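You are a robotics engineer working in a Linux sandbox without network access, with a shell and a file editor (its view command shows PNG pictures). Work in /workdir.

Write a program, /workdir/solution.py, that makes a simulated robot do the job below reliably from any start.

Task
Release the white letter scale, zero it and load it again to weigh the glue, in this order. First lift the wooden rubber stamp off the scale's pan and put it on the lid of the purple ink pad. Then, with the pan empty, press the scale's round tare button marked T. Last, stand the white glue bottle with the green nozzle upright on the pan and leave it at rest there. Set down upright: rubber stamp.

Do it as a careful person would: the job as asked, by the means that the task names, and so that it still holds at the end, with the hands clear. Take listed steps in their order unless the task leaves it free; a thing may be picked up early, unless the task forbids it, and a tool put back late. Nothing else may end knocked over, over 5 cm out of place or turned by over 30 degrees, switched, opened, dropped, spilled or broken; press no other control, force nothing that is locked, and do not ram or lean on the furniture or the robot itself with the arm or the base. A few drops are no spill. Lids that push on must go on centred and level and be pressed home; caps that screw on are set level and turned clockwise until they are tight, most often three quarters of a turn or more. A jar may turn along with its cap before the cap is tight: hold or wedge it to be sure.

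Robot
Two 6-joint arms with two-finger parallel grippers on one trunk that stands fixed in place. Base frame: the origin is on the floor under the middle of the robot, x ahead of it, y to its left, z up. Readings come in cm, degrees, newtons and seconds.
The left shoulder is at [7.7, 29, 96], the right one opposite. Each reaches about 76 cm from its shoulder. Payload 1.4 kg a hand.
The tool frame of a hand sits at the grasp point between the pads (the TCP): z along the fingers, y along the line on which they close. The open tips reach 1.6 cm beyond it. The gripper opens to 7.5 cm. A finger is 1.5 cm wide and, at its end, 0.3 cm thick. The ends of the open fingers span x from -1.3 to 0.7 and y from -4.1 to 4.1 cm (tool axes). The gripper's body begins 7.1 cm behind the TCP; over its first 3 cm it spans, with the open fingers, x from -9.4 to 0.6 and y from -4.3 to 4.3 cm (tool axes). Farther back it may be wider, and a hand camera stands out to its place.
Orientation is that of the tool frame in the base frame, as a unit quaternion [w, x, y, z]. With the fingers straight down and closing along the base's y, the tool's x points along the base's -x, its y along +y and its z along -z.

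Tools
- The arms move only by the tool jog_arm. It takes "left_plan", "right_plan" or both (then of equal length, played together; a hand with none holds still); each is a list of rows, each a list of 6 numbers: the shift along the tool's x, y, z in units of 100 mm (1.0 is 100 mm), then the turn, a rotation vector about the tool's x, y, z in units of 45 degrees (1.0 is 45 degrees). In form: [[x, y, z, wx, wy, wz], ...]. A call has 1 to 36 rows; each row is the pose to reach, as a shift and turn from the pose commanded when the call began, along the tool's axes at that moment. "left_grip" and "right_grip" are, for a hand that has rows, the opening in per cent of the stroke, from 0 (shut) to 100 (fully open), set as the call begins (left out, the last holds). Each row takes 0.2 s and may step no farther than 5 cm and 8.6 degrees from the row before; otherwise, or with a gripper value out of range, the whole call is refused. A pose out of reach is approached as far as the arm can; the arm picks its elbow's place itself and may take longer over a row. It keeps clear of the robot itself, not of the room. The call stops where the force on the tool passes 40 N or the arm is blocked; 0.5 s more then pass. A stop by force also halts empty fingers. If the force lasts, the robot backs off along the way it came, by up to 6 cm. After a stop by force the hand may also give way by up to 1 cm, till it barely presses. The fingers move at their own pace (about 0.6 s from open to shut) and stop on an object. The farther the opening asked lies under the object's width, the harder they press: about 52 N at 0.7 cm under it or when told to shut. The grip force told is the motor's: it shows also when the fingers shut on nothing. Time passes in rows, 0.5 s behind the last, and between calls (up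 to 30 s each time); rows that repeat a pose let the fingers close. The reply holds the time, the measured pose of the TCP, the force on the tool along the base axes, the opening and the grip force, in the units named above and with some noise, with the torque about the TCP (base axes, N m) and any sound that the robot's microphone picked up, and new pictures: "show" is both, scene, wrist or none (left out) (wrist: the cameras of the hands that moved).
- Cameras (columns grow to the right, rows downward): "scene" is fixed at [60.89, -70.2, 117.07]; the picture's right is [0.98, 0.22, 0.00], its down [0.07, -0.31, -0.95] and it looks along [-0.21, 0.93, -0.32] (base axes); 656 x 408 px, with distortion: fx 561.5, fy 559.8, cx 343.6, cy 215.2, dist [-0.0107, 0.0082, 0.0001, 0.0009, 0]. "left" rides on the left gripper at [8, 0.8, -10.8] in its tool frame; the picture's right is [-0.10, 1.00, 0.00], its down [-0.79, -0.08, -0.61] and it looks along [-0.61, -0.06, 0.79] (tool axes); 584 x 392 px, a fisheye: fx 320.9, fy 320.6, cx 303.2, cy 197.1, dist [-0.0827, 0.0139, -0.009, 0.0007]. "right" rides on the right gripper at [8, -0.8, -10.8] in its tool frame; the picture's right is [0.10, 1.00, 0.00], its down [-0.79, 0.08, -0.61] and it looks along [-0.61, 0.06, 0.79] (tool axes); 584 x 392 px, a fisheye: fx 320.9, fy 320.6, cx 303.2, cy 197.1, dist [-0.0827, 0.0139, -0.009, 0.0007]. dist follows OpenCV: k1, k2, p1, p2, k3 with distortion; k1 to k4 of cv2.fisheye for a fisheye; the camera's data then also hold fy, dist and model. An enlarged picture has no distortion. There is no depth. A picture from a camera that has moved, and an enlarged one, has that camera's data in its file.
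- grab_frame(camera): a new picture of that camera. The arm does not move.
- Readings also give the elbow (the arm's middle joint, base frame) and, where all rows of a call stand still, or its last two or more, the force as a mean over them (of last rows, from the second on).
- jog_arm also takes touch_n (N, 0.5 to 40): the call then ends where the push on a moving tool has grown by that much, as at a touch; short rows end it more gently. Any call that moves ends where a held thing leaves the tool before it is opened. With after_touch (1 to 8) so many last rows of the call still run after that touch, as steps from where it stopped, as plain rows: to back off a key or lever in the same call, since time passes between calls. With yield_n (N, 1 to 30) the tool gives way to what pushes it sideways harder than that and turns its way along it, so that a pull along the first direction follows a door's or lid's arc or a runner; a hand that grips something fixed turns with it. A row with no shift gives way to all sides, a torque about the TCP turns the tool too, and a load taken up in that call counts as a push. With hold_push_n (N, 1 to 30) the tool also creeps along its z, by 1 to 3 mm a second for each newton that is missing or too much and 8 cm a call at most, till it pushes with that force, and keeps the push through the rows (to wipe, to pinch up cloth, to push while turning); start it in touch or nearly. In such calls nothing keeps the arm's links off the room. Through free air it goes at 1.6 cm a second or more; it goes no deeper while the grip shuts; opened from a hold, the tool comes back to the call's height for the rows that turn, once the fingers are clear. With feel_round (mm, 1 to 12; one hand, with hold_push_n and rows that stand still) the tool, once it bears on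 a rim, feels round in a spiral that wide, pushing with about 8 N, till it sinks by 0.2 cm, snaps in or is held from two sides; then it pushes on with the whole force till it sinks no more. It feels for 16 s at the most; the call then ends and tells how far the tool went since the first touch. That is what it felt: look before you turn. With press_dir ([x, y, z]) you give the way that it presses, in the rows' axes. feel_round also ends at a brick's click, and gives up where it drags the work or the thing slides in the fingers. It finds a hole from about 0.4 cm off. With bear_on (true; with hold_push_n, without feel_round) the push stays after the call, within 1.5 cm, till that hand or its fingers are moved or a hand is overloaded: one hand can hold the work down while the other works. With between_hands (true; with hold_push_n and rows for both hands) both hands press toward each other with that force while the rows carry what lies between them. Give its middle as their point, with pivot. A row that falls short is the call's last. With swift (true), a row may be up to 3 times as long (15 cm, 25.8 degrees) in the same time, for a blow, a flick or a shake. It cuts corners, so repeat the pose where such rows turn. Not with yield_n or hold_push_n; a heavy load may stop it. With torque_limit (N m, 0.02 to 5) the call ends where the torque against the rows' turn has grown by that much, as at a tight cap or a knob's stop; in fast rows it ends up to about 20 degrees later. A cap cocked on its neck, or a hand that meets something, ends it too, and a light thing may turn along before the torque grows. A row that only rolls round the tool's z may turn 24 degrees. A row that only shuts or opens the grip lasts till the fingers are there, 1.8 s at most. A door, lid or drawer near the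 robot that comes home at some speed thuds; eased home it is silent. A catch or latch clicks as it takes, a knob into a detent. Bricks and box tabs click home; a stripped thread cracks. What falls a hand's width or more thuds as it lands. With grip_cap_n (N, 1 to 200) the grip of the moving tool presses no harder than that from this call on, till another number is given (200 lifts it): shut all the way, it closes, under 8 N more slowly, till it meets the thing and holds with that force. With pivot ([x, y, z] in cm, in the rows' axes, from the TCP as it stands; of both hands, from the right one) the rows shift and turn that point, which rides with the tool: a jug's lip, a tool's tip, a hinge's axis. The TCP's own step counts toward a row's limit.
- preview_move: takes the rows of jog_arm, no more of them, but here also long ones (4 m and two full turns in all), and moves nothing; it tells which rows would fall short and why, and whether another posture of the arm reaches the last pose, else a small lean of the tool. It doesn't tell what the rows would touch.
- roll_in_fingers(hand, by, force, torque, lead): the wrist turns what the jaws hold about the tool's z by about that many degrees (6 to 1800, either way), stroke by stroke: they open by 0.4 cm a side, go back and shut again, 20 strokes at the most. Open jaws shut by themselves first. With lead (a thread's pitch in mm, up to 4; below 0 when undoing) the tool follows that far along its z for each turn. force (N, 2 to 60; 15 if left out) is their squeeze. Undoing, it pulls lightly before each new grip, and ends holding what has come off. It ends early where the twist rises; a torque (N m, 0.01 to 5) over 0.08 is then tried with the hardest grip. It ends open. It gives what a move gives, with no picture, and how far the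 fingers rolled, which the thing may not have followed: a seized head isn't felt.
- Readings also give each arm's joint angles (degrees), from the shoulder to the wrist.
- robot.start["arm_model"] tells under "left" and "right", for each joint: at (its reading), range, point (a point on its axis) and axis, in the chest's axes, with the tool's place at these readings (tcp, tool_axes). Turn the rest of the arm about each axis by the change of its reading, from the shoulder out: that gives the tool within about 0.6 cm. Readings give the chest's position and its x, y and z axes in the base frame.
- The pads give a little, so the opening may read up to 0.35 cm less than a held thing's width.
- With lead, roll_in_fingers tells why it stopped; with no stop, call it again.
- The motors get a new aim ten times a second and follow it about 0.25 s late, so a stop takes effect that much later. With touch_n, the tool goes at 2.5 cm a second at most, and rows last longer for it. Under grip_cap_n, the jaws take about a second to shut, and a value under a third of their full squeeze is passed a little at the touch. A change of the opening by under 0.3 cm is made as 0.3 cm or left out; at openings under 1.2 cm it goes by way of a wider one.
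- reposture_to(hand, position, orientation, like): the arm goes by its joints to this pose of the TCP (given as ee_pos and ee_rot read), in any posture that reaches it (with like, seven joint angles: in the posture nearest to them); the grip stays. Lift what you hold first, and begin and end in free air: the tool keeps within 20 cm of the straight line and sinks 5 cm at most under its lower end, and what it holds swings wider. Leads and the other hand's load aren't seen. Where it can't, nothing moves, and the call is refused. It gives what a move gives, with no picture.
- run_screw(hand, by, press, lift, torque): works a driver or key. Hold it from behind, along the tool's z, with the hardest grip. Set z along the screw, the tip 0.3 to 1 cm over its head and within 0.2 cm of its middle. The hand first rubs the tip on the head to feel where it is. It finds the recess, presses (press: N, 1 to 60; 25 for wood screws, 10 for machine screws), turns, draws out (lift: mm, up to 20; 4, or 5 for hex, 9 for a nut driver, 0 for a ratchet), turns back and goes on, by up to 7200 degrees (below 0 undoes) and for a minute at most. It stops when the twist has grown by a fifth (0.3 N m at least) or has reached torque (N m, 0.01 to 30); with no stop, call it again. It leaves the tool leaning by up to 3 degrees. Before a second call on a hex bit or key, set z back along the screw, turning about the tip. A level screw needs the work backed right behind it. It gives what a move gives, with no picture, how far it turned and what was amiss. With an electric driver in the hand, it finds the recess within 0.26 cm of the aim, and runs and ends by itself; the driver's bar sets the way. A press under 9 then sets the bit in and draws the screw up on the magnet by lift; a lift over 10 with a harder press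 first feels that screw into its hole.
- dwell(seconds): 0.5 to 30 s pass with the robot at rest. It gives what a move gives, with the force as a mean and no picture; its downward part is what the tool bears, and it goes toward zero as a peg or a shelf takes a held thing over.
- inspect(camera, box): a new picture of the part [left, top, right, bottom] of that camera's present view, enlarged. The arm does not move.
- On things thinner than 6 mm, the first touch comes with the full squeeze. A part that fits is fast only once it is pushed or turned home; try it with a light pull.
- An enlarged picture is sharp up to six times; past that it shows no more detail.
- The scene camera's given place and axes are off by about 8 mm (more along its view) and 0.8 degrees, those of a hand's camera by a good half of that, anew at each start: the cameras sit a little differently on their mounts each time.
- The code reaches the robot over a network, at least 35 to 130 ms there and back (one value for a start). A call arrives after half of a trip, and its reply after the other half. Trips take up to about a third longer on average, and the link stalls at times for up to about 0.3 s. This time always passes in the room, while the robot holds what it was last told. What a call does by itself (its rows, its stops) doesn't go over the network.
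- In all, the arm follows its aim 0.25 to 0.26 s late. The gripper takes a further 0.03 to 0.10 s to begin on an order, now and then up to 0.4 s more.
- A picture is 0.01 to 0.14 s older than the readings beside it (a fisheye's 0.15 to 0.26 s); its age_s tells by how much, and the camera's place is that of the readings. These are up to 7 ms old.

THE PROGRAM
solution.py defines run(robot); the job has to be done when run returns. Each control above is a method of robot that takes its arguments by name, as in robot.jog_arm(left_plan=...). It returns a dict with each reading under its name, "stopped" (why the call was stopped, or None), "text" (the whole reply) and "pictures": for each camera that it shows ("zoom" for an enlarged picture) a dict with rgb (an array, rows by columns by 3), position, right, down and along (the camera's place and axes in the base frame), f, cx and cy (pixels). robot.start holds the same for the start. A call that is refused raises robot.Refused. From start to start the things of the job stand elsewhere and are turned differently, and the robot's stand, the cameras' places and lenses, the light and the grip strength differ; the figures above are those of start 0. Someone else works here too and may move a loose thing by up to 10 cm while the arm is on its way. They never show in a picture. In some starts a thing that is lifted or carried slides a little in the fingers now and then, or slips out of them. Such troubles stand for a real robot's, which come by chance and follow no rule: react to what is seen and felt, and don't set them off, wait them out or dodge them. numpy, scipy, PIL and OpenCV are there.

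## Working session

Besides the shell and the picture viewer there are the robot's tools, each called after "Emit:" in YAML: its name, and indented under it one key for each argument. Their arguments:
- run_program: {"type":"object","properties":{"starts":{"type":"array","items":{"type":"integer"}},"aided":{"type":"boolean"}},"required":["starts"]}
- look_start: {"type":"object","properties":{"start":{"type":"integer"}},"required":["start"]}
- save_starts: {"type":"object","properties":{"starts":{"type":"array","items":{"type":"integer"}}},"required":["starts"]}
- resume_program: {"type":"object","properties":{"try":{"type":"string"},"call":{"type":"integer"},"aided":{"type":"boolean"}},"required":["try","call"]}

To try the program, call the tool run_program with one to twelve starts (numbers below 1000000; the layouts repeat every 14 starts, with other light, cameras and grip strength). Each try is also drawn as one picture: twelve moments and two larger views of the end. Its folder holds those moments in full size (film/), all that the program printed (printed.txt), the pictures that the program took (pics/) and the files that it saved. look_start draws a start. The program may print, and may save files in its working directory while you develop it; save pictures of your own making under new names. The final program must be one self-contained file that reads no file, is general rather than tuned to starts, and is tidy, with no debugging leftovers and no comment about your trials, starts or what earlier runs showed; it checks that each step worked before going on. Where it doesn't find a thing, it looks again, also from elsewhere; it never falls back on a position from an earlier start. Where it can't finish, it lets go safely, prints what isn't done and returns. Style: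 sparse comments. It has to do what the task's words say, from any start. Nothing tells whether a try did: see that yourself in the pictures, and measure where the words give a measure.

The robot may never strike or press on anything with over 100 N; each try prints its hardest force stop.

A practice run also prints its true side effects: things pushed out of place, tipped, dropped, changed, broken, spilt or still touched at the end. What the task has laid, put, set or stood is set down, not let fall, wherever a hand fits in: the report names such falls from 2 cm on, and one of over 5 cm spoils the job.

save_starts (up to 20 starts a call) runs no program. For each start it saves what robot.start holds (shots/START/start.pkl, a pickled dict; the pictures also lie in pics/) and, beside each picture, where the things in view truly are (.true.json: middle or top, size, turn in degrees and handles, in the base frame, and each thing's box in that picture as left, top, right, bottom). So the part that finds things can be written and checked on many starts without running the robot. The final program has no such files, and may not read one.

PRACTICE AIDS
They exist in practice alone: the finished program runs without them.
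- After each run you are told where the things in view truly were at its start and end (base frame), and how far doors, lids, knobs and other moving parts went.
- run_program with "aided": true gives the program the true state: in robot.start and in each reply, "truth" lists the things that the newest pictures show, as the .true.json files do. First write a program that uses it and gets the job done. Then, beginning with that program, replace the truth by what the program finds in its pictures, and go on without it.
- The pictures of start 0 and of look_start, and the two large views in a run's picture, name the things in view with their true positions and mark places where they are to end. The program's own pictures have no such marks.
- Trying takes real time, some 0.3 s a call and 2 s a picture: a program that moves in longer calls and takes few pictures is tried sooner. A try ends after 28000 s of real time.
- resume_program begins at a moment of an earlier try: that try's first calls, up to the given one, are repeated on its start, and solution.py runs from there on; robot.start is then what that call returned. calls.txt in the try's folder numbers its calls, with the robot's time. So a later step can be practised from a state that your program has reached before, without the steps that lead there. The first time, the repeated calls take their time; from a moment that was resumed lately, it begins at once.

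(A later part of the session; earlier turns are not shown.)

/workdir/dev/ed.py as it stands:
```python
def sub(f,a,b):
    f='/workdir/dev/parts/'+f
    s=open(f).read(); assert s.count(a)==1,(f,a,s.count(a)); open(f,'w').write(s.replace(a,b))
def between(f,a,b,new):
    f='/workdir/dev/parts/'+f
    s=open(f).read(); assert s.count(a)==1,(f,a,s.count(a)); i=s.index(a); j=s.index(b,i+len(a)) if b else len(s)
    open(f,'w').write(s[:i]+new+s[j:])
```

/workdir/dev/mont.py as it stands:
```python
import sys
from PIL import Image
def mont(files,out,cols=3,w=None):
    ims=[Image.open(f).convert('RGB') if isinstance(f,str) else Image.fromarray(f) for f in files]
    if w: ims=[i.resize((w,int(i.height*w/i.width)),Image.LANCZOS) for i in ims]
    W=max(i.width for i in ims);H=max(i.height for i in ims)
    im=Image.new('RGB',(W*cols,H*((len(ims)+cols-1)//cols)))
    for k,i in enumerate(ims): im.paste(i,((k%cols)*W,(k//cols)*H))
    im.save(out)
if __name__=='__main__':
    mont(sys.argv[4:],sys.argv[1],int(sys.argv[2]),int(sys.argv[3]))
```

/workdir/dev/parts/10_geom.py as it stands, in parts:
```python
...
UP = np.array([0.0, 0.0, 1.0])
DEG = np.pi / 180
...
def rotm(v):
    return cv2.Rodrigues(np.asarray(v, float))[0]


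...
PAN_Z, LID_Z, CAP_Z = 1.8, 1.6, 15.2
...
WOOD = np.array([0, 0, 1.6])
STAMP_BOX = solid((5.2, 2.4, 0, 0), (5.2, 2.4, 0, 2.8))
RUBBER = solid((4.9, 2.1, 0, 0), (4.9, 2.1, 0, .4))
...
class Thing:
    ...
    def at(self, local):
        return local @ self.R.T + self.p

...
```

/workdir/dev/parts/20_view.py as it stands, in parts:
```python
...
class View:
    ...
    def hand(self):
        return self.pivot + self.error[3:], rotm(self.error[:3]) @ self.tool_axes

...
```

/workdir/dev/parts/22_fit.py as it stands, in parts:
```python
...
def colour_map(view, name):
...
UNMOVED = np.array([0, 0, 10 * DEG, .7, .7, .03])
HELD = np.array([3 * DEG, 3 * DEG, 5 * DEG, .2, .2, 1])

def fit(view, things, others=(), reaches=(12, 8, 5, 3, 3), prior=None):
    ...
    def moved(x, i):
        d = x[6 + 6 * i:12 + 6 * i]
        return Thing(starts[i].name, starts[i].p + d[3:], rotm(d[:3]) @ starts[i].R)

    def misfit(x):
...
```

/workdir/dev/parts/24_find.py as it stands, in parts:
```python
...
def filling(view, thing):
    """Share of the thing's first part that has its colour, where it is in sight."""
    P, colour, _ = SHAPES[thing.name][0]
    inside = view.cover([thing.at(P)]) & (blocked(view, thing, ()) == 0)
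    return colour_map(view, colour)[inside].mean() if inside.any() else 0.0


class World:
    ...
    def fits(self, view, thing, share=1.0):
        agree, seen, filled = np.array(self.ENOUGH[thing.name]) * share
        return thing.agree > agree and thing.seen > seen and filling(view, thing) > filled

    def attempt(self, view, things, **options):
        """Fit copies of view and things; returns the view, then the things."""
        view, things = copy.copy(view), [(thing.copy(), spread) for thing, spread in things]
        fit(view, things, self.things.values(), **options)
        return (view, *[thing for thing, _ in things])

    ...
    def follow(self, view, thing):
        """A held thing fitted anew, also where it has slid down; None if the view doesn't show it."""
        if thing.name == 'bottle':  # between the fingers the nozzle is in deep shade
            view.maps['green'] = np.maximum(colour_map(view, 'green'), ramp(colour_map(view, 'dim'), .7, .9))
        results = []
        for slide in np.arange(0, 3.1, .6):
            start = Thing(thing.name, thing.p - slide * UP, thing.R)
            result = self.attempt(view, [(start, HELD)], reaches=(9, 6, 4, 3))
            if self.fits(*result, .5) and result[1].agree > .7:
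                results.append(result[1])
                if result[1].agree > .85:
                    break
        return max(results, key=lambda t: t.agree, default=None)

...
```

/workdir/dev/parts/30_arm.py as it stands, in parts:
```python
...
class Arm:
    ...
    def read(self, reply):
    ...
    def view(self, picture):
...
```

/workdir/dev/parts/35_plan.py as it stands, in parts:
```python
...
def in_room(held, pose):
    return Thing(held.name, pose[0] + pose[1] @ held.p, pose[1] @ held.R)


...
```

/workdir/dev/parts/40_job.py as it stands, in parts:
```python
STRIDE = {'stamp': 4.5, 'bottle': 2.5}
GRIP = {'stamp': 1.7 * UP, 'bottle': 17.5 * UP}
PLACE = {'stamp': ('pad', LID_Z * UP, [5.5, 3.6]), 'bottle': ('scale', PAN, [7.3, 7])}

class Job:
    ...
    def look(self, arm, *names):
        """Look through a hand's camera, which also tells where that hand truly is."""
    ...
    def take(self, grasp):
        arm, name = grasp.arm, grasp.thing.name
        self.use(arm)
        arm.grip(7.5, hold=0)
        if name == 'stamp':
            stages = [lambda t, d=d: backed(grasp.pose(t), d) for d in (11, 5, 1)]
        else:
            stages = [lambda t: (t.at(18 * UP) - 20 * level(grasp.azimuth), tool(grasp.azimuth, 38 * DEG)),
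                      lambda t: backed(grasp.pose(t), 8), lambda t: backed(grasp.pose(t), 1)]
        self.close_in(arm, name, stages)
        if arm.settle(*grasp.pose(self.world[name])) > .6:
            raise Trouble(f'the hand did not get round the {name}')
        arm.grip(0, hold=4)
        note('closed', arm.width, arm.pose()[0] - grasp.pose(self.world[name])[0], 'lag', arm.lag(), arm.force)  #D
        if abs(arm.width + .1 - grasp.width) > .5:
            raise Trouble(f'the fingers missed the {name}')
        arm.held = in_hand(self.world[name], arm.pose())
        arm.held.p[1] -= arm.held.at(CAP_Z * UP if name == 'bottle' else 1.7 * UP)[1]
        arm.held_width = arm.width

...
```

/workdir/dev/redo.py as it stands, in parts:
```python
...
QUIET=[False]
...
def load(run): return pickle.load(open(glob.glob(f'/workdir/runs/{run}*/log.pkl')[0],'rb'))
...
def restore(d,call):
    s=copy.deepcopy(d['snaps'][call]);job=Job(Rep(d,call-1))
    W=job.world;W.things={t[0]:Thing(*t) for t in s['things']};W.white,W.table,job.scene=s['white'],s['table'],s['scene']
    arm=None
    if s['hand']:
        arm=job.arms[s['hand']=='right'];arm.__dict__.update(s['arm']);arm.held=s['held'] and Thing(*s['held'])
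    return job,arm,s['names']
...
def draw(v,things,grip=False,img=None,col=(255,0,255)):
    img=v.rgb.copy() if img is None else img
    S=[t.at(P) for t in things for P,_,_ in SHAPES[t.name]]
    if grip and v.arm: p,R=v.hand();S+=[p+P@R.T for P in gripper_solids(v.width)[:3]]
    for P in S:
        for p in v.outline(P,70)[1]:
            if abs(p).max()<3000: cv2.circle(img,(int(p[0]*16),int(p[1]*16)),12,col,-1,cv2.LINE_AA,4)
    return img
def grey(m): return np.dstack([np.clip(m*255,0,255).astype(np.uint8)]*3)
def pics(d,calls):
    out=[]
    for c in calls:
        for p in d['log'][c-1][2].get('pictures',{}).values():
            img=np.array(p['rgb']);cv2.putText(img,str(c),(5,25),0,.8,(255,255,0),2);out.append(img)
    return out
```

View /workdir/dev/a.png

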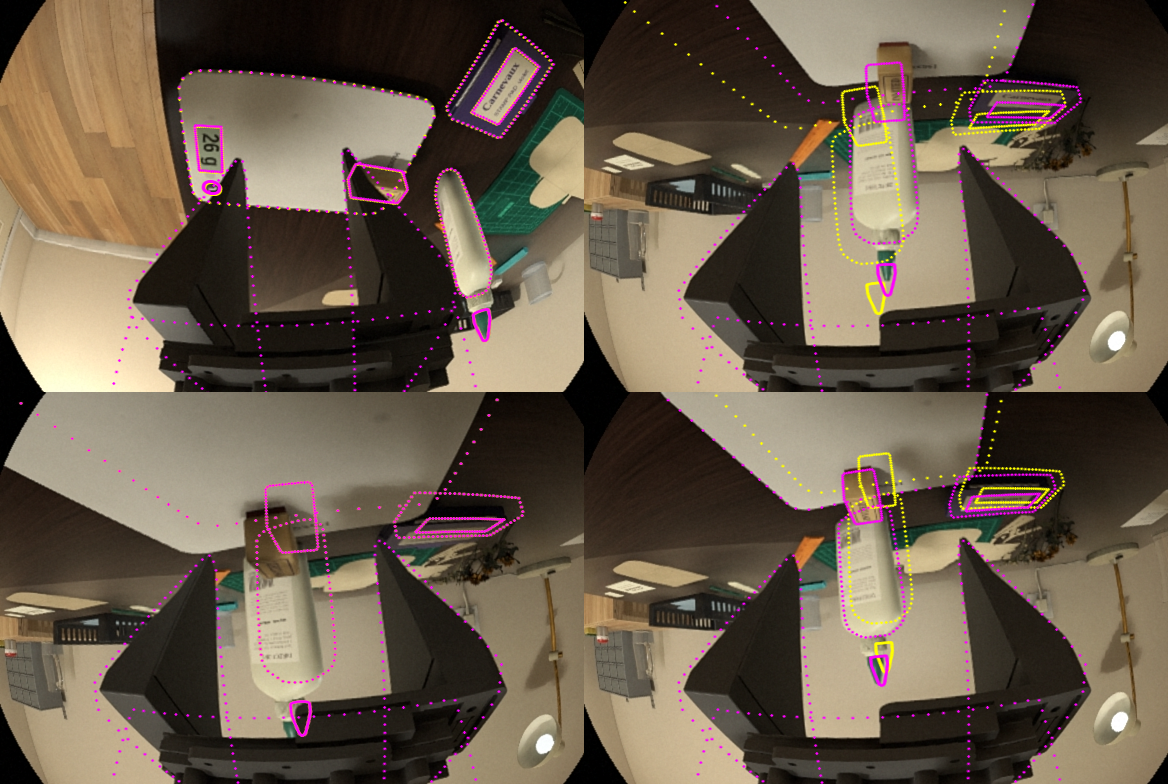

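```bash
cd /workdir/dev; export OMP_NUM_THREADS=1; cat > w5.py <<'E'
from redo import *
d=load('012_start35')
for c in range(10,21):
    n,k,r=d['log'][c-1]
    print(c,n,r.get('clock'),r.get('left_ee_pos'),r.get('left_joint angles'),r.get('left_ft_force'),[np.round(p['position'],2) for p in r.get('pictures',{}).values()],(r.get('stopped') or '')[:50])
mont(pics(d,[12,14,17,20]),'a.png',4,400)
E
python w5.py;  awk -F'[[|]' '$2>=62 && $2<=84' ../runs/012_start40/notes.txt | grep -v 'rubber\|held' | cut -c1-130
```

```text
10 jog_arm 10.9 [42.35, 8.63, 90.05] [30.7, 32.8, 0.0, 79.5, 55.2, 89.8, -3.3] [-3.8, 3.1, -1.0] [] 
11 jog_arm 13.9 [51.14, 1.98, 87.33] [41.1, 72.9, 0.0, 17.4, 85.0, 134.2, 74.8] [-0.8, 1.8, 0.9] [] 
12 grab_frame None None None None [array([40.02, -5.54, 88.26])] 
13 dwell 15.2 [51.15, 1.95, 86.41] [41.1, 74.2, 0.0, 16.8, 84.8, 134.2, 74.9] [3.4, -2.0, -2.9] [] 
14 grab_frame None None None None [array([40.32, -5.85, 88.63])] 
15 jog_arm 16.9 [53.86, 4.12, 83.99] [37.5, 67.2, 0.0, 36.8, 66.5, 134.2, 69.5] [-10.7, 10.3, 0.2] [] 
16 jog_arm 17.9 [53.69, 4.84, 82.12] [37.0, 68.5, 0.0, 38.3, 65.2, 133.8, 68.2] [-9.9, 7.9, -0.3] [] 
17 grab_frame None None None None [array([42.81, -2.87, 84.39])] 
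18 jog_arm 19.9 [53.7, 4.83, 82.15] [37.0, 68.4, 0.0, 38.3, 65.2, 133.8, 68.2] [-3.2, 2.9, -1.0] [] 
19 jog_arm 22.1 [49.17, 1.06, 88.38] [43.2, 71.7, 0.0, 17.2, 88.9, 133.8, 76.5] [1.9, -1.8, -0.4] [] 
20 grab_frame None None None None [array([38.2 , -6.52, 90.56])] 
[62|64] closed 2.30 [-0.12  0.06 -0.28] lag -0.01 [ 0.9 -0.2  1. ]
[62|64] carry [-0.65 -0.68  1.5 ] lag -0.01 [ 0.9 -0.2  1. ] 2.30 
[64|66] look left ok0 pad=[62.  15.8 77.2] y134 a0.99 s0.82 e2.9
[64|66] carry [-0.32 -0.04  1.2 ] lag 0.98 [-8.   3.4  0. ] 2.30 
[66|67] look left ok0 pad=[62.  15.8 77.2] y134 a0.99 s0.86 e3.0
[66|67] carry [-0.46 -0.03  0.09] lag 0.96 [-5.8  2.2 -0.1] 2.30 
[67|67] look scene ok1 pad=[62.  15.8 77.2] y134 a0.89 s0.76
[68|71] down [ 0.23 -0.22  0.5 ] lag 0.86 [ 7.6 -3.5 -1.3] 
[69|73] down [ 0.37 -0.04 -0.04] lag 0.41 [ 6.1 -2.2 -0.3] 
[70|74] down [ 0.52 -0.18 -0.06] lag -0.56 [ 5.9 -3.8  1.6] 
[71|76] down [ 0.52 -0.23 -0.16] lag -1.07 [ 0.  -1.2  4.4] 
[72|77] down [ 0.58 -0.27 -0.17] lag -1.65 [ 3.9 -2.5  4.8] 
[76|82] look left ok1 stamp=[62.2 15.9 78.8] y15 a0.90 s1.00 e3.3
[80|89] look right ok1 e1.6
[83|90] tips right [ 0.24  0.3  -0.31] 0.01 [0.5  0.46]
[83|90] look right ok1 e1.7
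```

View /workdir/dev/a.png

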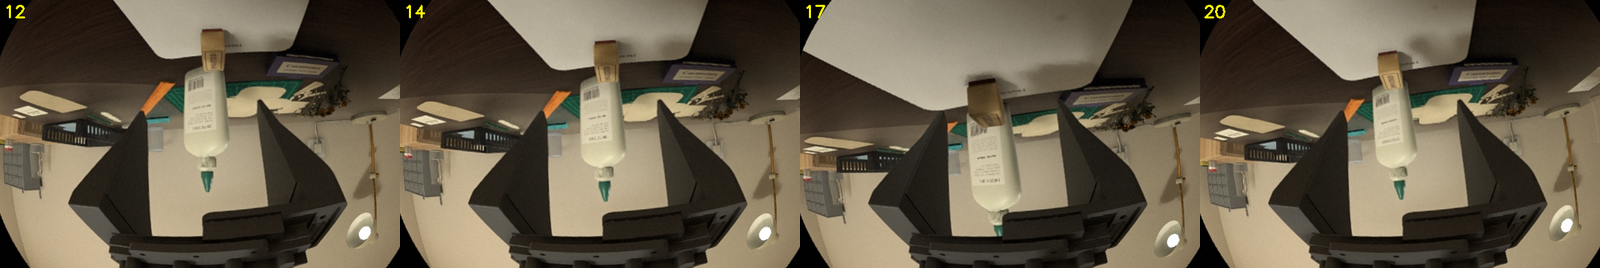

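```bash
cd /workdir/dev; export OMP_NUM_THREADS=1; awk -F'[[|]' '$2<=62' ../runs/012_start40/notes.txt | grep -v 'rubber\|held\|tips' | cut -c1-150; echo;  awk -F'[[|]' '$2<=52' ../runs/012_start42/notes.txt | grep  'plan\|closed\|stamp=' | cut -c1-150
```

```text
[1|0] look scene ok1 bottle=[69.1  2.5 77.2] y48 a0.97 s0.91 pad=[60.8 16.4 77.2] y133 a0.94 s1.00 stamp=[60.1 -4.4 79. ] y38 a0.71 s1.00
[2|0] look scene ok1 stamp=[60.1 -4.4 79. ] y38 a0.76 s1.00
[2|0] plan stamp 0.77 left 5.20 -19.88 50.00
[6|8] look left ok1 e3.3
[9|9] look left ok1 e3.6
[12|12] look left ok1 stamp=[59.8 -4.2 79. ] y45 a0.96 s1.00 e3.6
[15|15] look left ok1 stamp=[59.9 -4.2 79. ] y47 a1.00 s1.00 e3.4
[17|17] look left ok1 stamp=[60.  -4.4 79. ] y48 a1.00 s1.00 e3.4
[20|21] closed 5.13 [-0.03  0.01  0.05] lag -0.57 [-2.2  1.8  0.7]
[20|21] carry [ 0.85 20.77  1.31] lag -0.57 [-2.2  1.8  0.7] 5.13 
[22|22] look left ok1 pad=NONE e3.4
[22|22] carry [ 0.84 20.79  1.35] lag 0.54 [ 3.7 -1.7 -1.6] 5.13 
[24|23] look left ok1 pad=NONE e3.4
[24|23] carry [ 1.32 20.57  1.32] lag 1.63 [-0.8 -0.3 -2.7] 5.13 
[26|25] look left ok1 pad=NONE e3.3
[26|25] carry [ 1.15 20.71 -0.55] lag 1.02 [ 7.6 -2.7 -1.4] 5.13 
[28|27] look left ok1 pad=NONE e3.3
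[28|27] carry [ 1.13 16.72 -0.02] lag 1.15 [ 6.4 -2.7 -2.3] 5.13 
[30|29] look left ok1 pad=[61.6 15.6 77.2] y133 a0.83 s0.58 e3.4
[30|29] carry [ 1.51 11.51 -0.22] lag 1.07 [ 8.9 -3.3 -3.4] 5.13 
[32|31] look left ok1 pad=[61.7 15.6 77.2] y133 a0.87 s0.77 e3.4
[32|31] carry [ 1.08  7.23 -0.15] lag 1.07 [ 1.1 -1.3 -0.8] 5.13 
[34|33] look left ok1 pad=[61.8 15.7 77.2] y133 a0.95 s0.80 e3.3
[34|33] carry [ 0.3   2.8  -0.23] lag 0.95 [ 2.7 -0.5 -1.9] 5.13 
[36|35] look left ok1 pad=[62.  15.4 77.2] y134 a0.89 s0.88 e3.2
[36|35] carry [ 0.46 -0.2  -0.23] lag 0.88 [-0.8 -0.3 -2.5] 5.13 
[37|35] look scene ok1 pad=[62.  15.4 77.2] y134 a0.81 s0.73
[38|38] down [-0.21  0.12  1.75] lag -0.15 [-5.8 -0.1  1.3] 
[39|39] down [-0.16  0.09  1.21] lag -0.21 [-4.5 -0.6  0.8] 
[40|40] down [0.09 0.13 0.75] lag -0.35 [-3.7  1.5  1.1] 
[41|41] down [0.3  0.03 0.38] lag -0.57 [-0.7  0.1  2.7] 
[42|42] down [0.29 0.   0.03] lag -0.81 [-3.1  0.1  4.1] 
[43|43] down [ 0.48 -0.01  0.02] lag -1.38 [-2.2  0.8  2.1] 
[47|48] look left ok1 stamp=[62.7 16.2 78.8] y43 a0.96 s1.00 e3.1
[47|48] TROUBLE the stamp is not on the lid yet
[48|48] look left ok1 stamp=[62.8 16.3 78.8] y43 a0.97 s1.00 e3.1
[48|48] plan stamp 1.70 left 2.40 57.03 38.00
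[51|53] look left ok0 stamp=[62.6 16.2 78.8] y45 a0.94 s1.00 e2.3
[53|55] look left ok0 stamp=[62.6 16.3 78.8] y46 a0.93 s1.00 e2.4
[56|58] look left ok0 stamp=[62.6 16.3 78.8] y46 a0.91 s1.00 e2.6
[62|64] closed 2.30 [-0.12  0.06 -0.28] lag -0.01 [ 0.9 -0.2  1. ]
[62|64] carry [-0.65 -0.68  1.5 ] lag -0.01 [ 0.9 -0.2  1. ] 2.30 

[1|0] look scene ok1 bottle=[67.9 -2.5 75. ] y37 a0.87 s0.75 pad=[62.1 13.4 75. ] y133 a0.99 s0.84 stamp=[57.2 -1.9 76.8] y24 a1.00 s0.67
[2|0] look scene ok1 stamp=[57.2 -1.9 76.8] y24 a1.00 s0.69
[2|0] plan stamp 1.47 left 5.20 -34.04 45.00
[15|13] look left ok1 stamp=[56.8 -2.  76.8] y24 a1.00 s1.00 e6.8
[17|15] look left ok1 stamp=[56.8 -2.  76.8] y25 a1.00 s1.00 e6.7
[19|17] look left ok1 stamp=[56.8 -2.1 76.8] y25 a1.00 s1.00 e6.7
[25|23] closed 5.11 [ 0.12 -0.07  0.06] lag -0.84 [ 2.3 -0.8  1.7]
[50|46] look left ok1 stamp=[61.9 14.3 76.6] y45 a0.84 s1.00 e7.1
[51|46] look left ok1 stamp=[62.  14.3 76.6] y44 a0.86 s1.00 e7.1
[51|46] plan stamp 1.69 left 2.40 59.38 38.00
```

```bash
cd /workdir/dev; export OMP_NUM_THREADS=1; cat > w5.py <<'E'
from redo import *
for run,a,b in (('012_start40',41,47),('012_start42',44,50)):
    d=load(run)
    for c in range(a,b):
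        n,k,r=d['log'][c-1]
        print(c,n,r.get('clock'),r.get('left_ee_pos'),r.get('left_joint angles'),r.get('left_ft_force'),r.get('left_grip_width'),np.round(k.get('left_plan',[[0]])[-1],3))
E
python w5.py; awk -F'[[|]' '$2>=38 && $2<=50' ../runs/012_start42/notes.txt | grep -v 'rubber\|held\|tips' | cut -c1-150
```

```text
41 jog_arm 40.8 [60.87, 16.61, 79.61] [7.3, 50.3, 0.0, 86.4, 0.4, 61.9, -23.7] [-0.7, 0.1, 2.7] 5.12 [ 0.05 -0.01  0.04  0.    0.   -0.  ]
42 jog_arm 41.8 [60.86, 16.58, 79.26] [7.4, 50.8, 0.0, 86.4, -0.1, 61.9, -23.7] [-3.1, 0.1, 4.1] 5.11 [ 0.05 -0.01  0.03  0.    0.01 -0.01]
43 jog_arm 42.8 [61.05, 16.57, 79.24] [7.3, 50.9, 0.0, 86.6, -1.1, 61.9, -23.6] [-2.2, 0.8, 2.1] 5.11 [ 0.05 -0.01  0.03  0.    0.01 -0.01]
44 jog_arm 43.8 [61.09, 16.56, 79.33] [7.3, 50.9, 0.0, 86.6, -1.0, 61.9, -23.6] [-2.2, -0.9, -1.3] 5.11 [-0.06 -0.   -0.05 -0.    0.   -0.  ]
45 jog_arm 45.5 [60.75, 16.58, 79.07] [7.4, 50.9, 0.0, 86.5, -0.1, 61.9, -23.6] [-2.3, 0.0, 0.3] 7.5 [0. 0. 0. 0. 0. 0.]
46 jog_arm 47.5 [55.34, 21.76, 85.43] [1.5, 32.9, 0.0, 101.3, 6.2, 58.5, -28.4] [5.7, -1.7, -2.6] 7.5 [-0.05 -0.03 -1.04  0.   -0.01 -0.  ]
44 jog_arm 39.7 [61.34, 14.24, 80.88] [12.2, 49.3, 0.0, 83.9, 3.8, 69.6, -29.9] [0.9, 0.3, 0.6] 5.11 [ 0.04 -0.01  0.04  0.    0.01 -0.  ]
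45 jog_arm 40.7 [61.35, 14.24, 80.46] [12.2, 49.8, 0.0, 83.9, 3.2, 69.6, -29.9] [-4.5, 0.8, 2.2] 5.11 [ 0.04 -0.01  0.04  0.    0.    0.  ]
46 jog_arm 41.7 [61.67, 14.18, 80.43] [12.1, 50.2, 0.0, 83.9, 2.1, 69.4, -29.9] [-7.9, 1.8, 3.1] 5.11 [ 0.04 -0.01  0.04  0.    0.    0.  ]
47 jog_arm 42.7 [61.66, 14.14, 80.52] [12.1, 50.1, 0.0, 83.9, 2.2, 69.4, -29.9] [-0.4, 1.1, -0.1] 5.11 [-0.06  0.01 -0.05 -0.   -0.   -0.  ]
48 jog_arm 44.2 [61.39, 14.23, 80.3] [12.1, 50.1, 0.0, 83.8, 3.1, 69.4, -29.9] [-4.0, 1.0, 1.1] 7.51 [0. 0. 0. 0. 0. 0.]
49 jog_arm 46.5 [56.66, 19.42, 87.16] [6.9, 32.4, 0.0, 96.7, 10.2, 66.5, -34.0] [6.5, -0.8, -1.2] 7.51 [-0.04  0.08 -1.05 -0.    0.01  0.  ]
[39|35] look left ok1 pad=[61.5 13.2 75. ] y132 a0.96 s0.78 e6.8
[39|35] carry [ 0.07  0.04 -0.14] lag 0.89 [ 0.8 -0.9 -2.1] 5.11 
[40|35] look scene ok1 pad=[61.5 13.2 75. ] y132 a0.97 s0.54
[41|37] down [ 0.27 -0.05  1.75] lag -0.24 [0.5 0.4 1.1] 
[42|38] down [ 0.3  -0.    1.52] lag -0.64 [ 1.5 -0.2  2.1] 
[43|39] down [0.09 0.06 0.87] lag -0.58 [-3.6  0.7  1.2] 
[44|40] down [0.02 0.07 0.29] lag -0.60 [0.9 0.3 0.6] 
[45|41] down [ 0.03  0.07 -0.13] lag -0.79 [-4.5  0.8  2.2] 
[46|42] down [ 0.35  0.01 -0.17] lag -1.36 [-7.9  1.8  3.1] 
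[50|46] look left ok1 stamp=[61.9 14.3 76.6] y45 a0.84 s1.00 e7.1
[50|46] TROUBLE the stamp is not on the lid yet
```

```bash
cd /workdir/dev; awk -F'[[|]' '$2>=77 && $2<=104' ../runs/010_start22/notes.txt | grep -v 'rubber\|tips' | cut -c1-150; echo; awk -F'[[|]' '$2>=90 && $2<=125' ../runs/012_start38/notes.txt | grep -v 'rubber\|tips\|look' | cut -c1-120;  awk -F'[[|]' '$2>=20 && $2<=30' ../runs/010_start26/notes.txt | grep -v 'rubber\|tips\|look' | cut -c1-120
```

```text
[77|85] look left ok0 bottle=[67.3 12.2 75.6] y154 a0.97 s0.33 e3.3
[80|89] closed 2.76 [ 0.05 -0.06  0.08] lag -0.52 [-0.8 -0.5  1.6]
[80|89] carry [-17.53 -11.3    3.1 ] lag -0.52 [-0.8 -0.5  1.6] 2.76 
[82|91] look left ok0 e3.3
[82|91] held [0.01 0.01 0.01] [0.12 0.14 0.68] 0.94 0.28
[82|91] carry [-17.19 -11.41   2.84] lag 2.03 [-1.6 -0.2 -5.1] 2.76 
[84|92] look left ok0 e3.4
[84|92] held [0.01 0.01 0.01] [0.32 0.18 0.68] 0.94 0.30
[84|92] carry [-16.73 -11.58   1.9 ] lag 3.67 [ 2.9 -1.5 -3.5] 2.76 
[86|95] STOP left stopped in row 1 (left hand): the held thing left the tool; the commanded pose is now the measured one [-0.2  0.  -0.2]
[86|95] TROUBLE the bottle has slipped
[90|100] look left ok0 bottle=[67.2 12.8 75.6] y156 a0.75 s0.36 e3.3
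[90|100] plan bottle 1.72 left 2.85 0.00 72.00
[93|104] look left ok1 bottle=[66.1 13.  75.6] y157 a0.90 s0.92 e3.2
[96|107] look left ok0 bottle=[65.6 13.4 75.6] y157 a0.98 s0.38 e3.2
[100|111] look left ok0 bottle=NONE e3.2
[100|111] TROUBLE the bottle is not where it was
[103|115] look left ok0 bottle=[65.5 13.2 75.6] y157 a0.96 s0.43 e3.3
[103|115] plan bottle 1.73 right 2.85 0.00 72.00

[94|100] closed 2.76 [ 0.01 -0.02 -0.06] lag -0.91 [-4.4  1.   0.9]
[94|100] carry [-13.47  -9.96   3.1 ] lag -0.91 [-4.4  1.   0.9] 2.76 
[96|101] held [0.01 0.   0.1 ] [0.24 0.23 0.59] 0.95 0.34
[96|101] carry [-13.2  -10.08   2.91] lag 1.68 [ 2.8 -0.6 -3.4] 2.76 
[98|103] held [ 0.01  0.   -0.03] [-0.47 -0.09  0.35] 0.85 0.35
[98|103] carry [-12.61 -10.33   2.52] lag 3.88 [10.4 -4.2 -4.7] 2.76 
[100|104] held [ 0.01 -0.   -0.7 ] [-0.95 -0.61 -0.4 ] 0.89 0.32
[100|104] carry [-12.54 -10.52   0.89] lag 3.81 [ 2.3 -1.  -3.4] 2.76 
[102|106] held [ 0.01 -0.    0.36] [-0.78 -0.26 -0.02] 0.88 0.30
[102|106] carry [-12.43 -10.31   0.06] lag 4.14 [ 4.7 -2.  -3.7] 2.76 
[104|107] held [-0.01 -0.   -0.69] [ 0.5  -0.66 -0.73] 0.86 0.25
[104|107] carry [-10.46  -9.22   0.44] lag 3.89 [ 7.2 -3.5 -3.4] 2.76 
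[104|107] tight route 0.44
[106|109] held unseen
[106|109] carry [ -8.77 -10.94  -0.14] lag 3.70 [ 9.4 -4.6 -3. ] 2.76 
[108|111] held [ 0.   -0.    0.13] [-0.62 -0.29  0.26] 0.76 0.26
[108|111] carry [-7.31 -9.09 -0.14] lag 3.58 [ 7.4 -2.7 -3.1] 2.76 
[110|113] held [ 0.01 -0.    0.21] [-0.44  0.15  0.26] 0.73 0.30
[110|113] carry [-5.7  -7.29 -0.1 ] lag 3.48 [ 6.5 -3.2 -2.6] 2.76 
[112|115] held [ 0.  -0.   0.1] [-0.66 -0.38  0.15] 0.75 0.25
[112|115] carry [-4.21 -5.25 -0.02] lag 3.48 [ 6.6 -3.2 -3. ] 2.76 
[114|116] held [ 0.01 -0.01  0.2 ] [-0.88  0.22 -0.14] 0.79 0.35
[114|116] carry [-2.73 -3.26 -0.17] lag 3.31 [ 4.5 -1.8 -2.8] 2.76 
[116|118] held [ 0.   -0.    0.12] [-0.49 -0.11  0.22] 0.79 0.30
[116|118] carry [-1.09 -1.45 -0.13] lag 3.20 [ 6.5 -4.6 -3.5] 2.76 
[118|120] held [ 0.   -0.    0.11] [-0.61 -0.19  0.23] 0.76 0.30
[118|120] carry [-0.08  0.02 -0.19] lag 3.02 [ 2.9 -0.9 -2.7] 2.76 
[120|122] down [-0.06  0.01  1.11] lag 2.40 [ 2.7 -0.8  0.5] 
[121|123] down [-0.02  0.01  1.08] lag 1.44 [-2.3  2.3 -1.2] 
[122|124] down [-0.17  0.04 -0.02] lag 1.54 [-1.8  1.6 -0.7] 
[123|125] down [-0.09 -0.04 -0.89] lag 1.42 [-0.3 -0.2 -0.3] 
[124|126] down [ 0.15 -0.24 -1.  ] lag 0.54 [-0.9  1.6  0.6] 
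[125|127] down [ 0.35 -0.31 -0.99] lag -0.45 [-3.   3.1  0.3] 
[21|21] closed 5.11 [ 0.06 -0.07  0.12] lag -0.67 [-3.2  0.7  1.3]
[21|21] carry [ 1.48 19.46  1.31] lag -0.67 [-3.2  0.7  1.3] 5.11 
[23|22] held [ 0.01 -0.02 -0.04] [-0.37 -0.04 -0.21] 1.00 0.67
[23|22] carry [ 1.71 19.32  1.22] lag 0.38 [ 6.3 -3.7 -1.5] 5.11 
[25|24] held [ 0.01 -0.02 -0.05] [-0.51  0.02 -0.35] 1.00 0.67
[25|24] carry [ 1.91 19.13  1.04] lag 1.22 [13.8 -7.8 -2.3] 5.11 
[27|25] held [-0.    0.   -1.38] [-0.65 -1.15 -0.83] 1.00 0.80
[27|25] carry [ 1.97 19.03  1.38] lag 1.10 [ 3.8 -2.1 -2.1] 5.07 
[29|27] held [ 0.   -0.   -0.01] [-0.76 -0.86 -1.  ] 0.98 0.80
[29|27] carry [ 2.15 18.96  0.85] lag 1.84 [ 0.   0.5 -2.2] 5.07 
```

```bash
cd /workdir/dev; export OMP_NUM_THREADS=1; for d in ../runs/01[12]_*; do echo $d $(grep ' down ' $d/notes.txt | tail -1 | cut -c1-60) $(grep ' held \[' $d/notes.txt | tail -4 | awk '{printf "%s/%s ",$(NF-1),$NF}'); done; cat > w5.py <<'E'
from redo import *
d=load('012_start38');out=[]
for call in (96,100,102,104,114):
    call=max(k for k in d['snaps'] if k<=call)
    job,arm,names=restore(d,call);job.look(arm);v=job.view
    t=job.world.follow(v,in_room(arm.held,v.hand()))
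    im=draw(v,[t]) ;out+=[im[120:340,200:400]]
    out+=[grey(colour_map(v,'green'))[120:340,200:400]]
mont(out[::2]+out[1::2],'a.png',5,360)
E
python w5.py
```

```text
../runs/011_start29 [109|108] down [ 0.33 0.22 -0.03] lag -1.53 [-2.9 -2.2 1.6 1.00/0.39 1.00/0.40 1.00/0.40 1.00/0.39
../runs/011_start34 [157|153] down [0.5 0.24 0.28] lag -2.01 [1.5 1. 1.7] 1.00/0.29 1.00/0.28 1.00/0.30 1.00/0.29
../runs/011_start36 [116|112] down [ 0.38 -0.31 0.65] lag -2.05 [-2.3 3.8 2.4 0.91/0.31 0.91/0.32 1.00/0.31 1.00/0.28
../runs/011_start39 [115|118] down [ 0.53 0.33 -0.04] lag -1.77 [-1. 0.3 2.3 1.00/0.31 1.00/0.31 1.00/0.31 1.00/0.32
../runs/012_start30 [125|119] down [ 0.35 0.28 -0.27] lag -1.39 [-2.3 -1.3 2.1 1.00/0.39 1.00/0.38 1.00/0.37 1.00/0.38
../runs/012_start31 [128|126] down [ 0.47 0.43 -0.12] lag -1.73 [-1.5 -0.7 1.5 1.00/0.38 1.00/0.38 1.00/0.38 1.00/0.39
../runs/012_start32 [128|124] down [ 0.34 -0.23 0.11] lag -1.50 [-0.8 1. 2.6 0.95/0.36 0.95/0.39 0.95/0.35 0.93/0.36
../runs/012_start33 [115|113] down [ 0.43 0.26 -0.42] lag -1.46 [-2.5 -2.3 2.5 1.00/0.40 1.00/0.39 1.00/0.40 1.00/0.40
../runs/012_start35 [130|134] down [ 0.56 -0.3 -0.07] lag -1.56 [-2.6 1.5 3.2 0.91/0.39 0.90/0.36 0.90/0.38 0.88/0.37
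../runs/012_start37 [119|118] down [ 0.34 -0.39 0.2 ] lag -1.69 [-2.2 1. 0.9 0.93/0.39 0.90/0.38 0.92/0.35 0.95/0.35
../runs/012_start38 [127|129] down [ 0.44 -0.23 -1.02] lag -1.59 [-2.7 2.2 1.5 0.75/0.25 0.79/0.35 0.79/0.30 0.76/0.30
../runs/012_start40 [146|152] down [ 0.48 0.25 -0.19] lag -1.49 [-2.4 -1.4 2. 1.00/0.34 1.00/0.35 1.00/0.35 1.00/0.35
../runs/012_start41 [115|112] down [ 0.49 -0.25 -0.15] lag -1.63 [-1.3 1.4 2.1 0.95/0.37 0.93/0.37 0.92/0.35 0.93/0.36
../runs/012_start42 [146|146] down [0.38 0.33 0.05] lag -1.48 [-3. -3.1 3.9] 1.00/0.41 1.00/0.42 1.00/0.41 1.00/0.42
look left ok0 e4.3
look left ok0 e4.3
look left ok0 e4.2
look left ok0 e4.3
look left ok0 e4.6
```

View /workdir/dev/a.png

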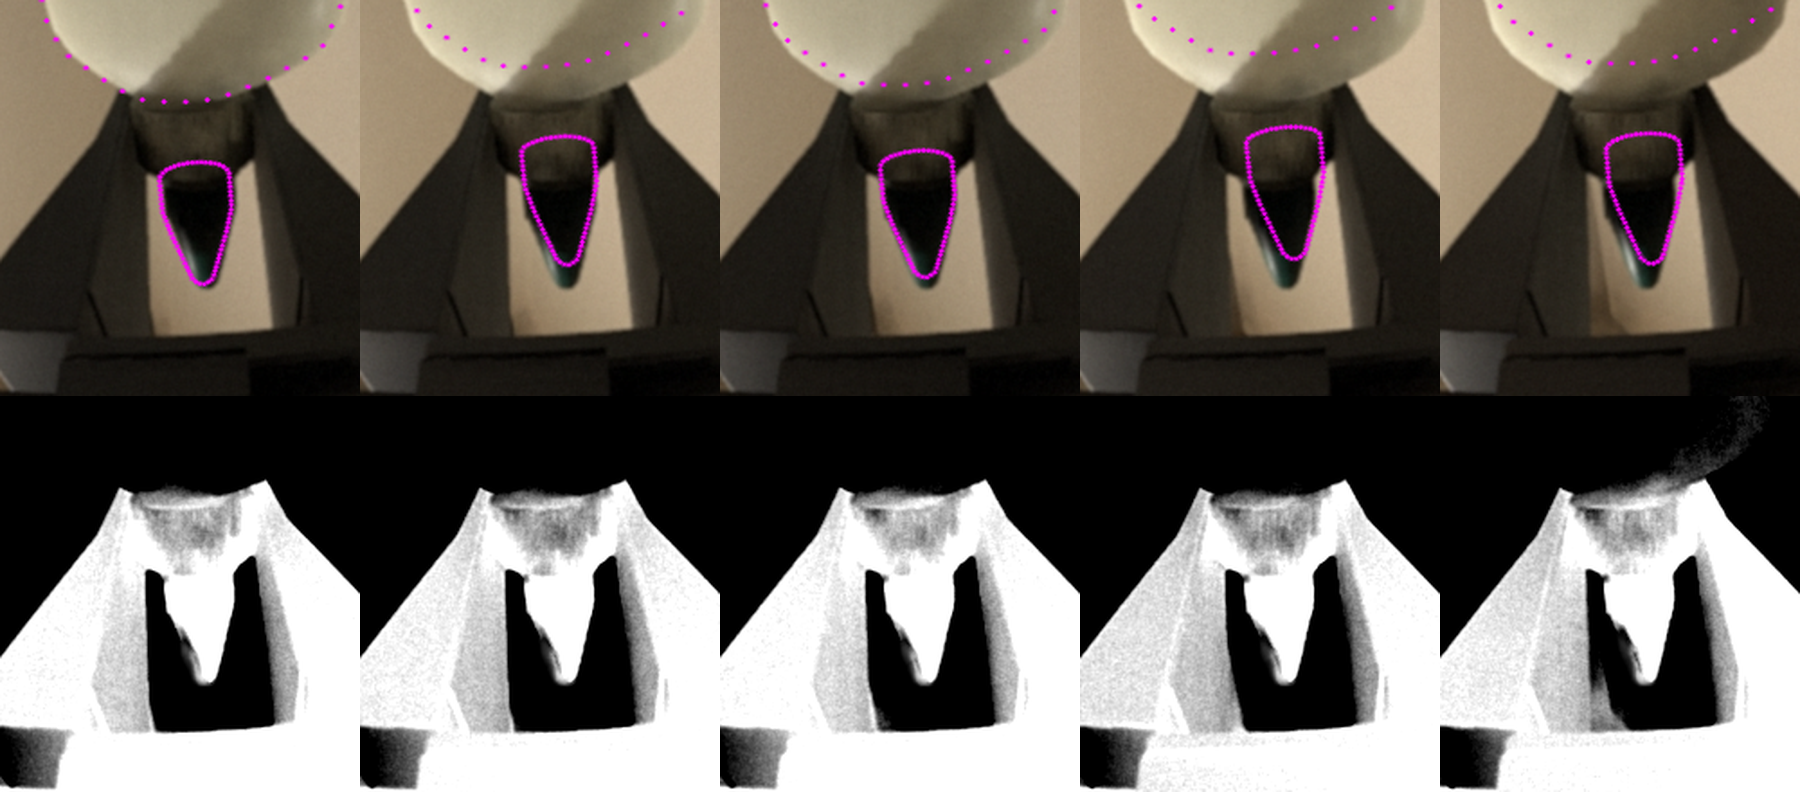

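```bash
cd /workdir/dev; export OMP_NUM_THREADS=1; cat > w5.py <<'E'
from redo import *
QUIET[0]=True
for run,first,calls in (('012_start38',96,(96,98,100,104,106,114)),('012_start35',112,(112,120)),('009_start23',92,(92,100)),('010_start26',23,(25,27,29)),('012_start32',34,(34,36))):
  d=load(run);key=lambda c:max(k for k in d['snaps'] if k<=c)
  held=restore(d,key(first))[1].held
  for call in calls:
    job,arm,names=restore(d,key(call));job.look(arm);v=job.view;W=job.world
    thing=in_room(held,v.hand());W.follow(v,thing);line=[]
    for slide in np.arange(-.6,2.5,.6):
        _,t=W.attempt(v,[(Thing(thing.name,thing.p-slide*UP,thing.R),HELD)],reaches=(9,6,4,3))
        line.append(f'{(t.at(GRIP[t.name])-thing.at(GRIP[t.name]))[2]:.1f} a{t.agree:.2f} {t.parts} f{filling(_,t):.2f}')
    print(run[4:],call,*line,sep='|')
E
python w5.py
```

```text
start38|96|0.2 a0.82 [0.47 0.17] f0.90|0.1 a0.95 [0.53 0.2 ] f0.90|-0.5 a0.85 [0.42 0.23] f0.96|-0.6 a0.75 [0.4  0.16] f0.96|-1.5 a0.50 [0.1  0.21] f0.89|-2.4 a0.38 [0.   0.19] f0.70
start38|98|0.2 a0.85 [0.47 0.2 ] f0.88|-0.0 a0.85 [0.45 0.21] f0.90|-0.5 a0.82 [0.42 0.2 ] f0.96|-0.6 a0.85 [0.45 0.21] f0.96|-1.6 a0.50 [0.1  0.21] f0.84|-2.2 a0.37 [0.  0.2] f0.72
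start38|100|0.2 a0.79 [0.45 0.13] f0.90|-0.0 a0.83 [0.47 0.14] f0.90|-0.5 a0.80 [0.42 0.16] f0.96|-0.7 a0.89 [0.47 0.17] f0.96|-1.6 a0.47 [0.1  0.17] f0.85|-2.3 a0.36 [0.   0.17] f0.72
start38|104|0.2 a0.84 [0.45 0.19] f0.90|0.1 a0.81 [0.45 0.17] f0.89|-0.5 a0.83 [0.45 0.16] f0.96|-0.8 a0.82 [0.42 0.14] f0.95|-1.6 a0.49 [0.1  0.19] f0.85|-2.3 a0.32 [0.   0.14] f0.72
start38|106|0.3 a0.85 [0.45 0.24] f0.90|0.1 a0.80 [0.45 0.21] f0.89|-0.5 a0.82 [0.45 0.13] f0.96|-0.8 a0.79 [0.42 0.14] f0.95|-1.6 a0.50 [0.1  0.19] f0.87|-2.3 a0.31 [0.   0.14] f0.76
start38|114|0.3 a0.79 [0.45 0.23] f0.89|0.1 a0.83 [0.45 0.23] f0.88|-0.5 a0.82 [0.45 0.19] f0.95|-0.8 a0.79 [0.42 0.19] f0.95|-1.7 a0.46 [0.1  0.17] f0.88|-2.5 a0.32 [0.   0.14] f0.74
start35|112|0.2 a0.90 [0.53 0.2 ] f0.87|-0.1 a0.89 [0.5  0.19] f0.87|-0.4 a0.84 [0.47 0.19] f0.89|-0.9 a0.78 [0.42 0.16] f0.94|-1.4 a0.53 [0.28 0.1 ] f0.93|-2.4 a0.43 [0.07 0.17] f0.70
start35|120|0.3 a0.90 [0.53 0.23] f0.86|-0.0 a0.90 [0.53 0.24] f0.87|-0.4 a0.79 [0.47 0.21] f0.88|-0.9 a0.83 [0.47 0.21] f0.95|-1.4 a0.66 [0.33 0.17] f0.97|-2.3 a0.36 [0.05 0.16] f0.86
start23|92|0.0 a1.00 [0.57 0.24] f0.94|-0.1 a1.00 [0.57 0.27] f0.95|-0.3 a1.00 [0.6  0.27] f0.95|-0.6 a1.00 [0.6  0.26] f0.96|-1.4 a0.49 [0.1  0.19] f0.72|-2.2 a0.38 [0.05 0.16] f0.44
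start23|100|0.1 a1.00 [0.57 0.26] f0.94|-0.1 a1.00 [0.57 0.24] f0.95|-0.3 a1.00 [0.57 0.26] f0.95|-0.6 a1.00 [0.6  0.24] f0.96|-1.2 a0.62 [0.2  0.19] f0.93|-2.5 a0.50 [0.15 0.14] f0.51
start26|25|0.6 a0.00 [0.] f0.76|-0.0 a1.00 [0.67] f0.94|-0.4 a0.29 [0.2] f0.84|-1.2 a0.07 [0.06] f0.61|-1.9 a0.06 [0.06] f0.44|-2.3 a0.02 [0.01] f0.33
start26|27|0.9 a0.08 [0.04] f0.28|-0.3 a0.16 [0.11] f0.65|-0.8 a0.23 [0.17] f0.79|-1.4 a1.00 [0.8] f0.94|-1.9 a0.52 [0.46] f0.85|-2.3 a0.26 [0.24] f0.74
start26|29|0.8 a0.08 [0.04] f0.28|-0.3 a0.17 [0.11] f0.66|-0.7 a0.20 [0.14] f0.79|-1.4 a0.98 [0.79] f0.94|-1.9 a0.47 [0.41] f0.85|-2.3 a0.23 [0.21] f0.75
start32|34|0.6 a0.00 [0.] f0.75|0.0 a1.00 [0.66] f0.98|-0.4 a0.08 [0.06] f0.79|-1.2 a0.05 [0.04] f0.50|-1.8 a0.05 [0.04] f0.31|-2.4 a0.00 [0.] f0.13
start32|36|0.6 a0.00 [0.] f0.52|-0.2 a0.04 [0.03] f0.86|-0.5 a0.86 [0.63] f0.96|-1.3 a0.40 [0.33] f0.80|-1.8 a0.08 [0.07] f0.63|-2.4 a0.04 [0.04] f0.45
```

```bash
cd /workdir/dev; export OMP_NUM_THREADS=1; python - <<'E'
from ed import *
sub('22_fit.py',"""        d = x[6 + 6 * i:12 + 6 * i]
        return Thing(starts[i].name, starts[i].p + d[3:], rotm(d[:3]) @ starts[i].R)
""","""        d, start = x[6 + 6 * i:12 + 6 * i], starts[i]
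        R, pivot = rotm(d[:3]) @ start.R, GRIP.get(start.name, 0 * UP)
        return Thing(start.name, start.at(pivot) + d[3:] - R @ pivot, R)
""")
sub('10_geom.py',"STAMP_BOX =","GRIP = {'stamp': WOOD, 'bottle': CAP_Z * UP}\nSTAMP_BOX =")
sub('40_job.py',"GRIP = {'stamp': 1.7 * UP, 'bottle': 17.5 * UP}\n","")
sub('40_job.py',"arm.held.at(CAP_Z * UP if name == 'bottle' else 1.7 * UP)[1]","arm.held.at(GRIP[name])[1]")
sub('22_fit.py',"HELD = np.array([3 * DEG, 3 * DEG, 5 * DEG, .2, .2, 1])","HELD = np.array([3 * DEG, 3 * DEG, 5 * DEG, .15, .15, 1])")
sub('24_find.py',"reaches=(9, 6, 4, 3))\n            if self.fits(*result, .5)","reaches=(9, 6, 4, 3), prior=(view.error, 1e-8 * np.eye(6)))\n            if self.fits(*result, .5)")
s=open('w5.py').read().replace("reaches=(9,6,4,3))","reaches=(9,6,4,3),prior=(v.error,1e-8*np.eye(6)))");open('w5.py','w').write(s)
E
python w5.py
```

```text
start38|96|0.1 a0.86 [0.5  0.17] f0.86|0.1 a0.95 [0.53 0.2 ] f0.88|-0.4 a0.82 [0.42 0.2 ] f0.96|-0.5 a0.77 [0.45 0.17] f0.97|-1.8 a0.33 [0.   0.17] f0.83|-2.2 a0.32 [0.   0.16] f0.78
start38|98|0.1 a0.84 [0.5  0.17] f0.86|-0.1 a0.82 [0.45 0.2 ] f0.90|-0.4 a0.82 [0.45 0.2 ] f0.96|-0.5 a0.85 [0.47 0.21] f0.96|-1.9 a0.32 [0.   0.17] f0.76|-2.1 a0.34 [0.   0.19] f0.73
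start38|100|0.1 a0.79 [0.5 0.1] f0.86|-0.0 a0.83 [0.47 0.14] f0.90|-0.5 a0.80 [0.42 0.16] f0.96|-0.5 a0.86 [0.45 0.17] f0.96|-1.6 a0.28 [0.   0.14] f0.83|-2.0 a0.33 [0.   0.17] f0.76
start38|104|0.1 a0.84 [0.5  0.16] f0.86|0.0 a0.81 [0.47 0.16] f0.88|-0.5 a0.82 [0.42 0.14] f0.95|-0.5 a0.82 [0.42 0.14] f0.95|-1.7 a0.32 [0.   0.16] f0.80|-2.0 a0.32 [0.   0.16] f0.76
start38|106|0.1 a0.79 [0.47 0.17] f0.85|0.1 a0.85 [0.5 0.2] f0.87|-0.4 a0.79 [0.42 0.13] f0.95|-0.5 a0.83 [0.42 0.17] f0.96|-1.5 a0.27 [0.03 0.11] f0.87|-2.0 a0.30 [0.   0.14] f0.80
start38|114|0.1 a0.88 [0.5  0.23] f0.85|0.1 a0.88 [0.47 0.24] f0.86|-0.4 a0.82 [0.5  0.19] f0.95|-0.5 a0.84 [0.45 0.19] f0.95|-1.7 a0.35 [0.03 0.16] f0.85|-2.2 a0.31 [0.   0.16] f0.80
start35|112|-0.0 a0.86 [0.47 0.19] f0.82|-0.2 a0.92 [0.53 0.17] f0.86|-0.2 a0.85 [0.47 0.14] f0.89|-0.7 a0.78 [0.47 0.13] f0.94|-1.4 a0.42 [0.1  0.14] f0.87|-2.7 a0.30 [0.05 0.1 ] f0.54
start35|120|-0.0 a0.90 [0.47 0.23] f0.81|-0.1 a0.95 [0.55 0.21] f0.85|-0.2 a0.78 [0.45 0.14] f0.88|-0.7 a0.83 [0.47 0.21] f0.96|-1.4 a0.46 [0.12 0.16] f0.93|-2.4 a0.36 [0.03 0.16] f0.77
start23|92|-0.1 a1.00 [0.57 0.26] f0.95|-0.1 a1.00 [0.57 0.27] f0.97|-0.2 a1.00 [0.57 0.27] f0.97|-0.4 a0.78 [0.35 0.26] f0.98|-1.5 a0.43 [0.03 0.21] f0.62|-2.4 a0.42 [0.07 0.17] f0.38
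start23|100|-0.0 a1.00 [0.57 0.26] f0.95|-0.1 a1.00 [0.57 0.24] f0.96|-0.1 a1.00 [0.57 0.24] f0.97|-0.4 a0.88 [0.45 0.26] f0.99|-1.4 a0.46 [0.07 0.2 ] f0.77|-2.3 a0.49 [0.12 0.17] f0.58
start26|25|0.6 a0.00 [0.] f0.76|-0.0 a1.00 [0.67] f0.94|-0.4 a0.24 [0.17] f0.83|-1.2 a0.07 [0.06] f0.61|-1.9 a0.06 [0.06] f0.42|-2.2 a0.02 [0.01] f0.33
start26|27|0.9 a0.08 [0.04] f0.28|-0.3 a0.16 [0.11] f0.65|-0.8 a0.21 [0.16] f0.79|-1.4 a1.00 [0.8] f0.94|-1.9 a0.52 [0.46] f0.85|-2.3 a0.27 [0.26] f0.74
start26|29|0.9 a0.08 [0.04] f0.28|-0.3 a0.17 [0.11] f0.67|-0.7 a0.20 [0.14] f0.79|-1.4 a0.98 [0.79] f0.94|-1.9 a0.47 [0.41] f0.85|-2.3 a0.23 [0.21] f0.75
start32|34|0.6 a0.00 [0.] f0.75|0.0 a1.00 [0.66] f0.98|-0.6 a0.06 [0.04] f0.73|-1.2 a0.05 [0.04] f0.50|-1.8 a0.05 [0.04] f0.31|-2.4 a0.00 [0.] f0.13
start32|36|0.6 a0.00 [0.] f0.52|-0.2 a0.04 [0.03] f0.86|-0.7 a0.76 [0.56] f0.98|-1.3 a0.37 [0.3] f0.80|-1.8 a0.07 [0.06] f0.63|-2.5 a0.04 [0.04] f0.39
```

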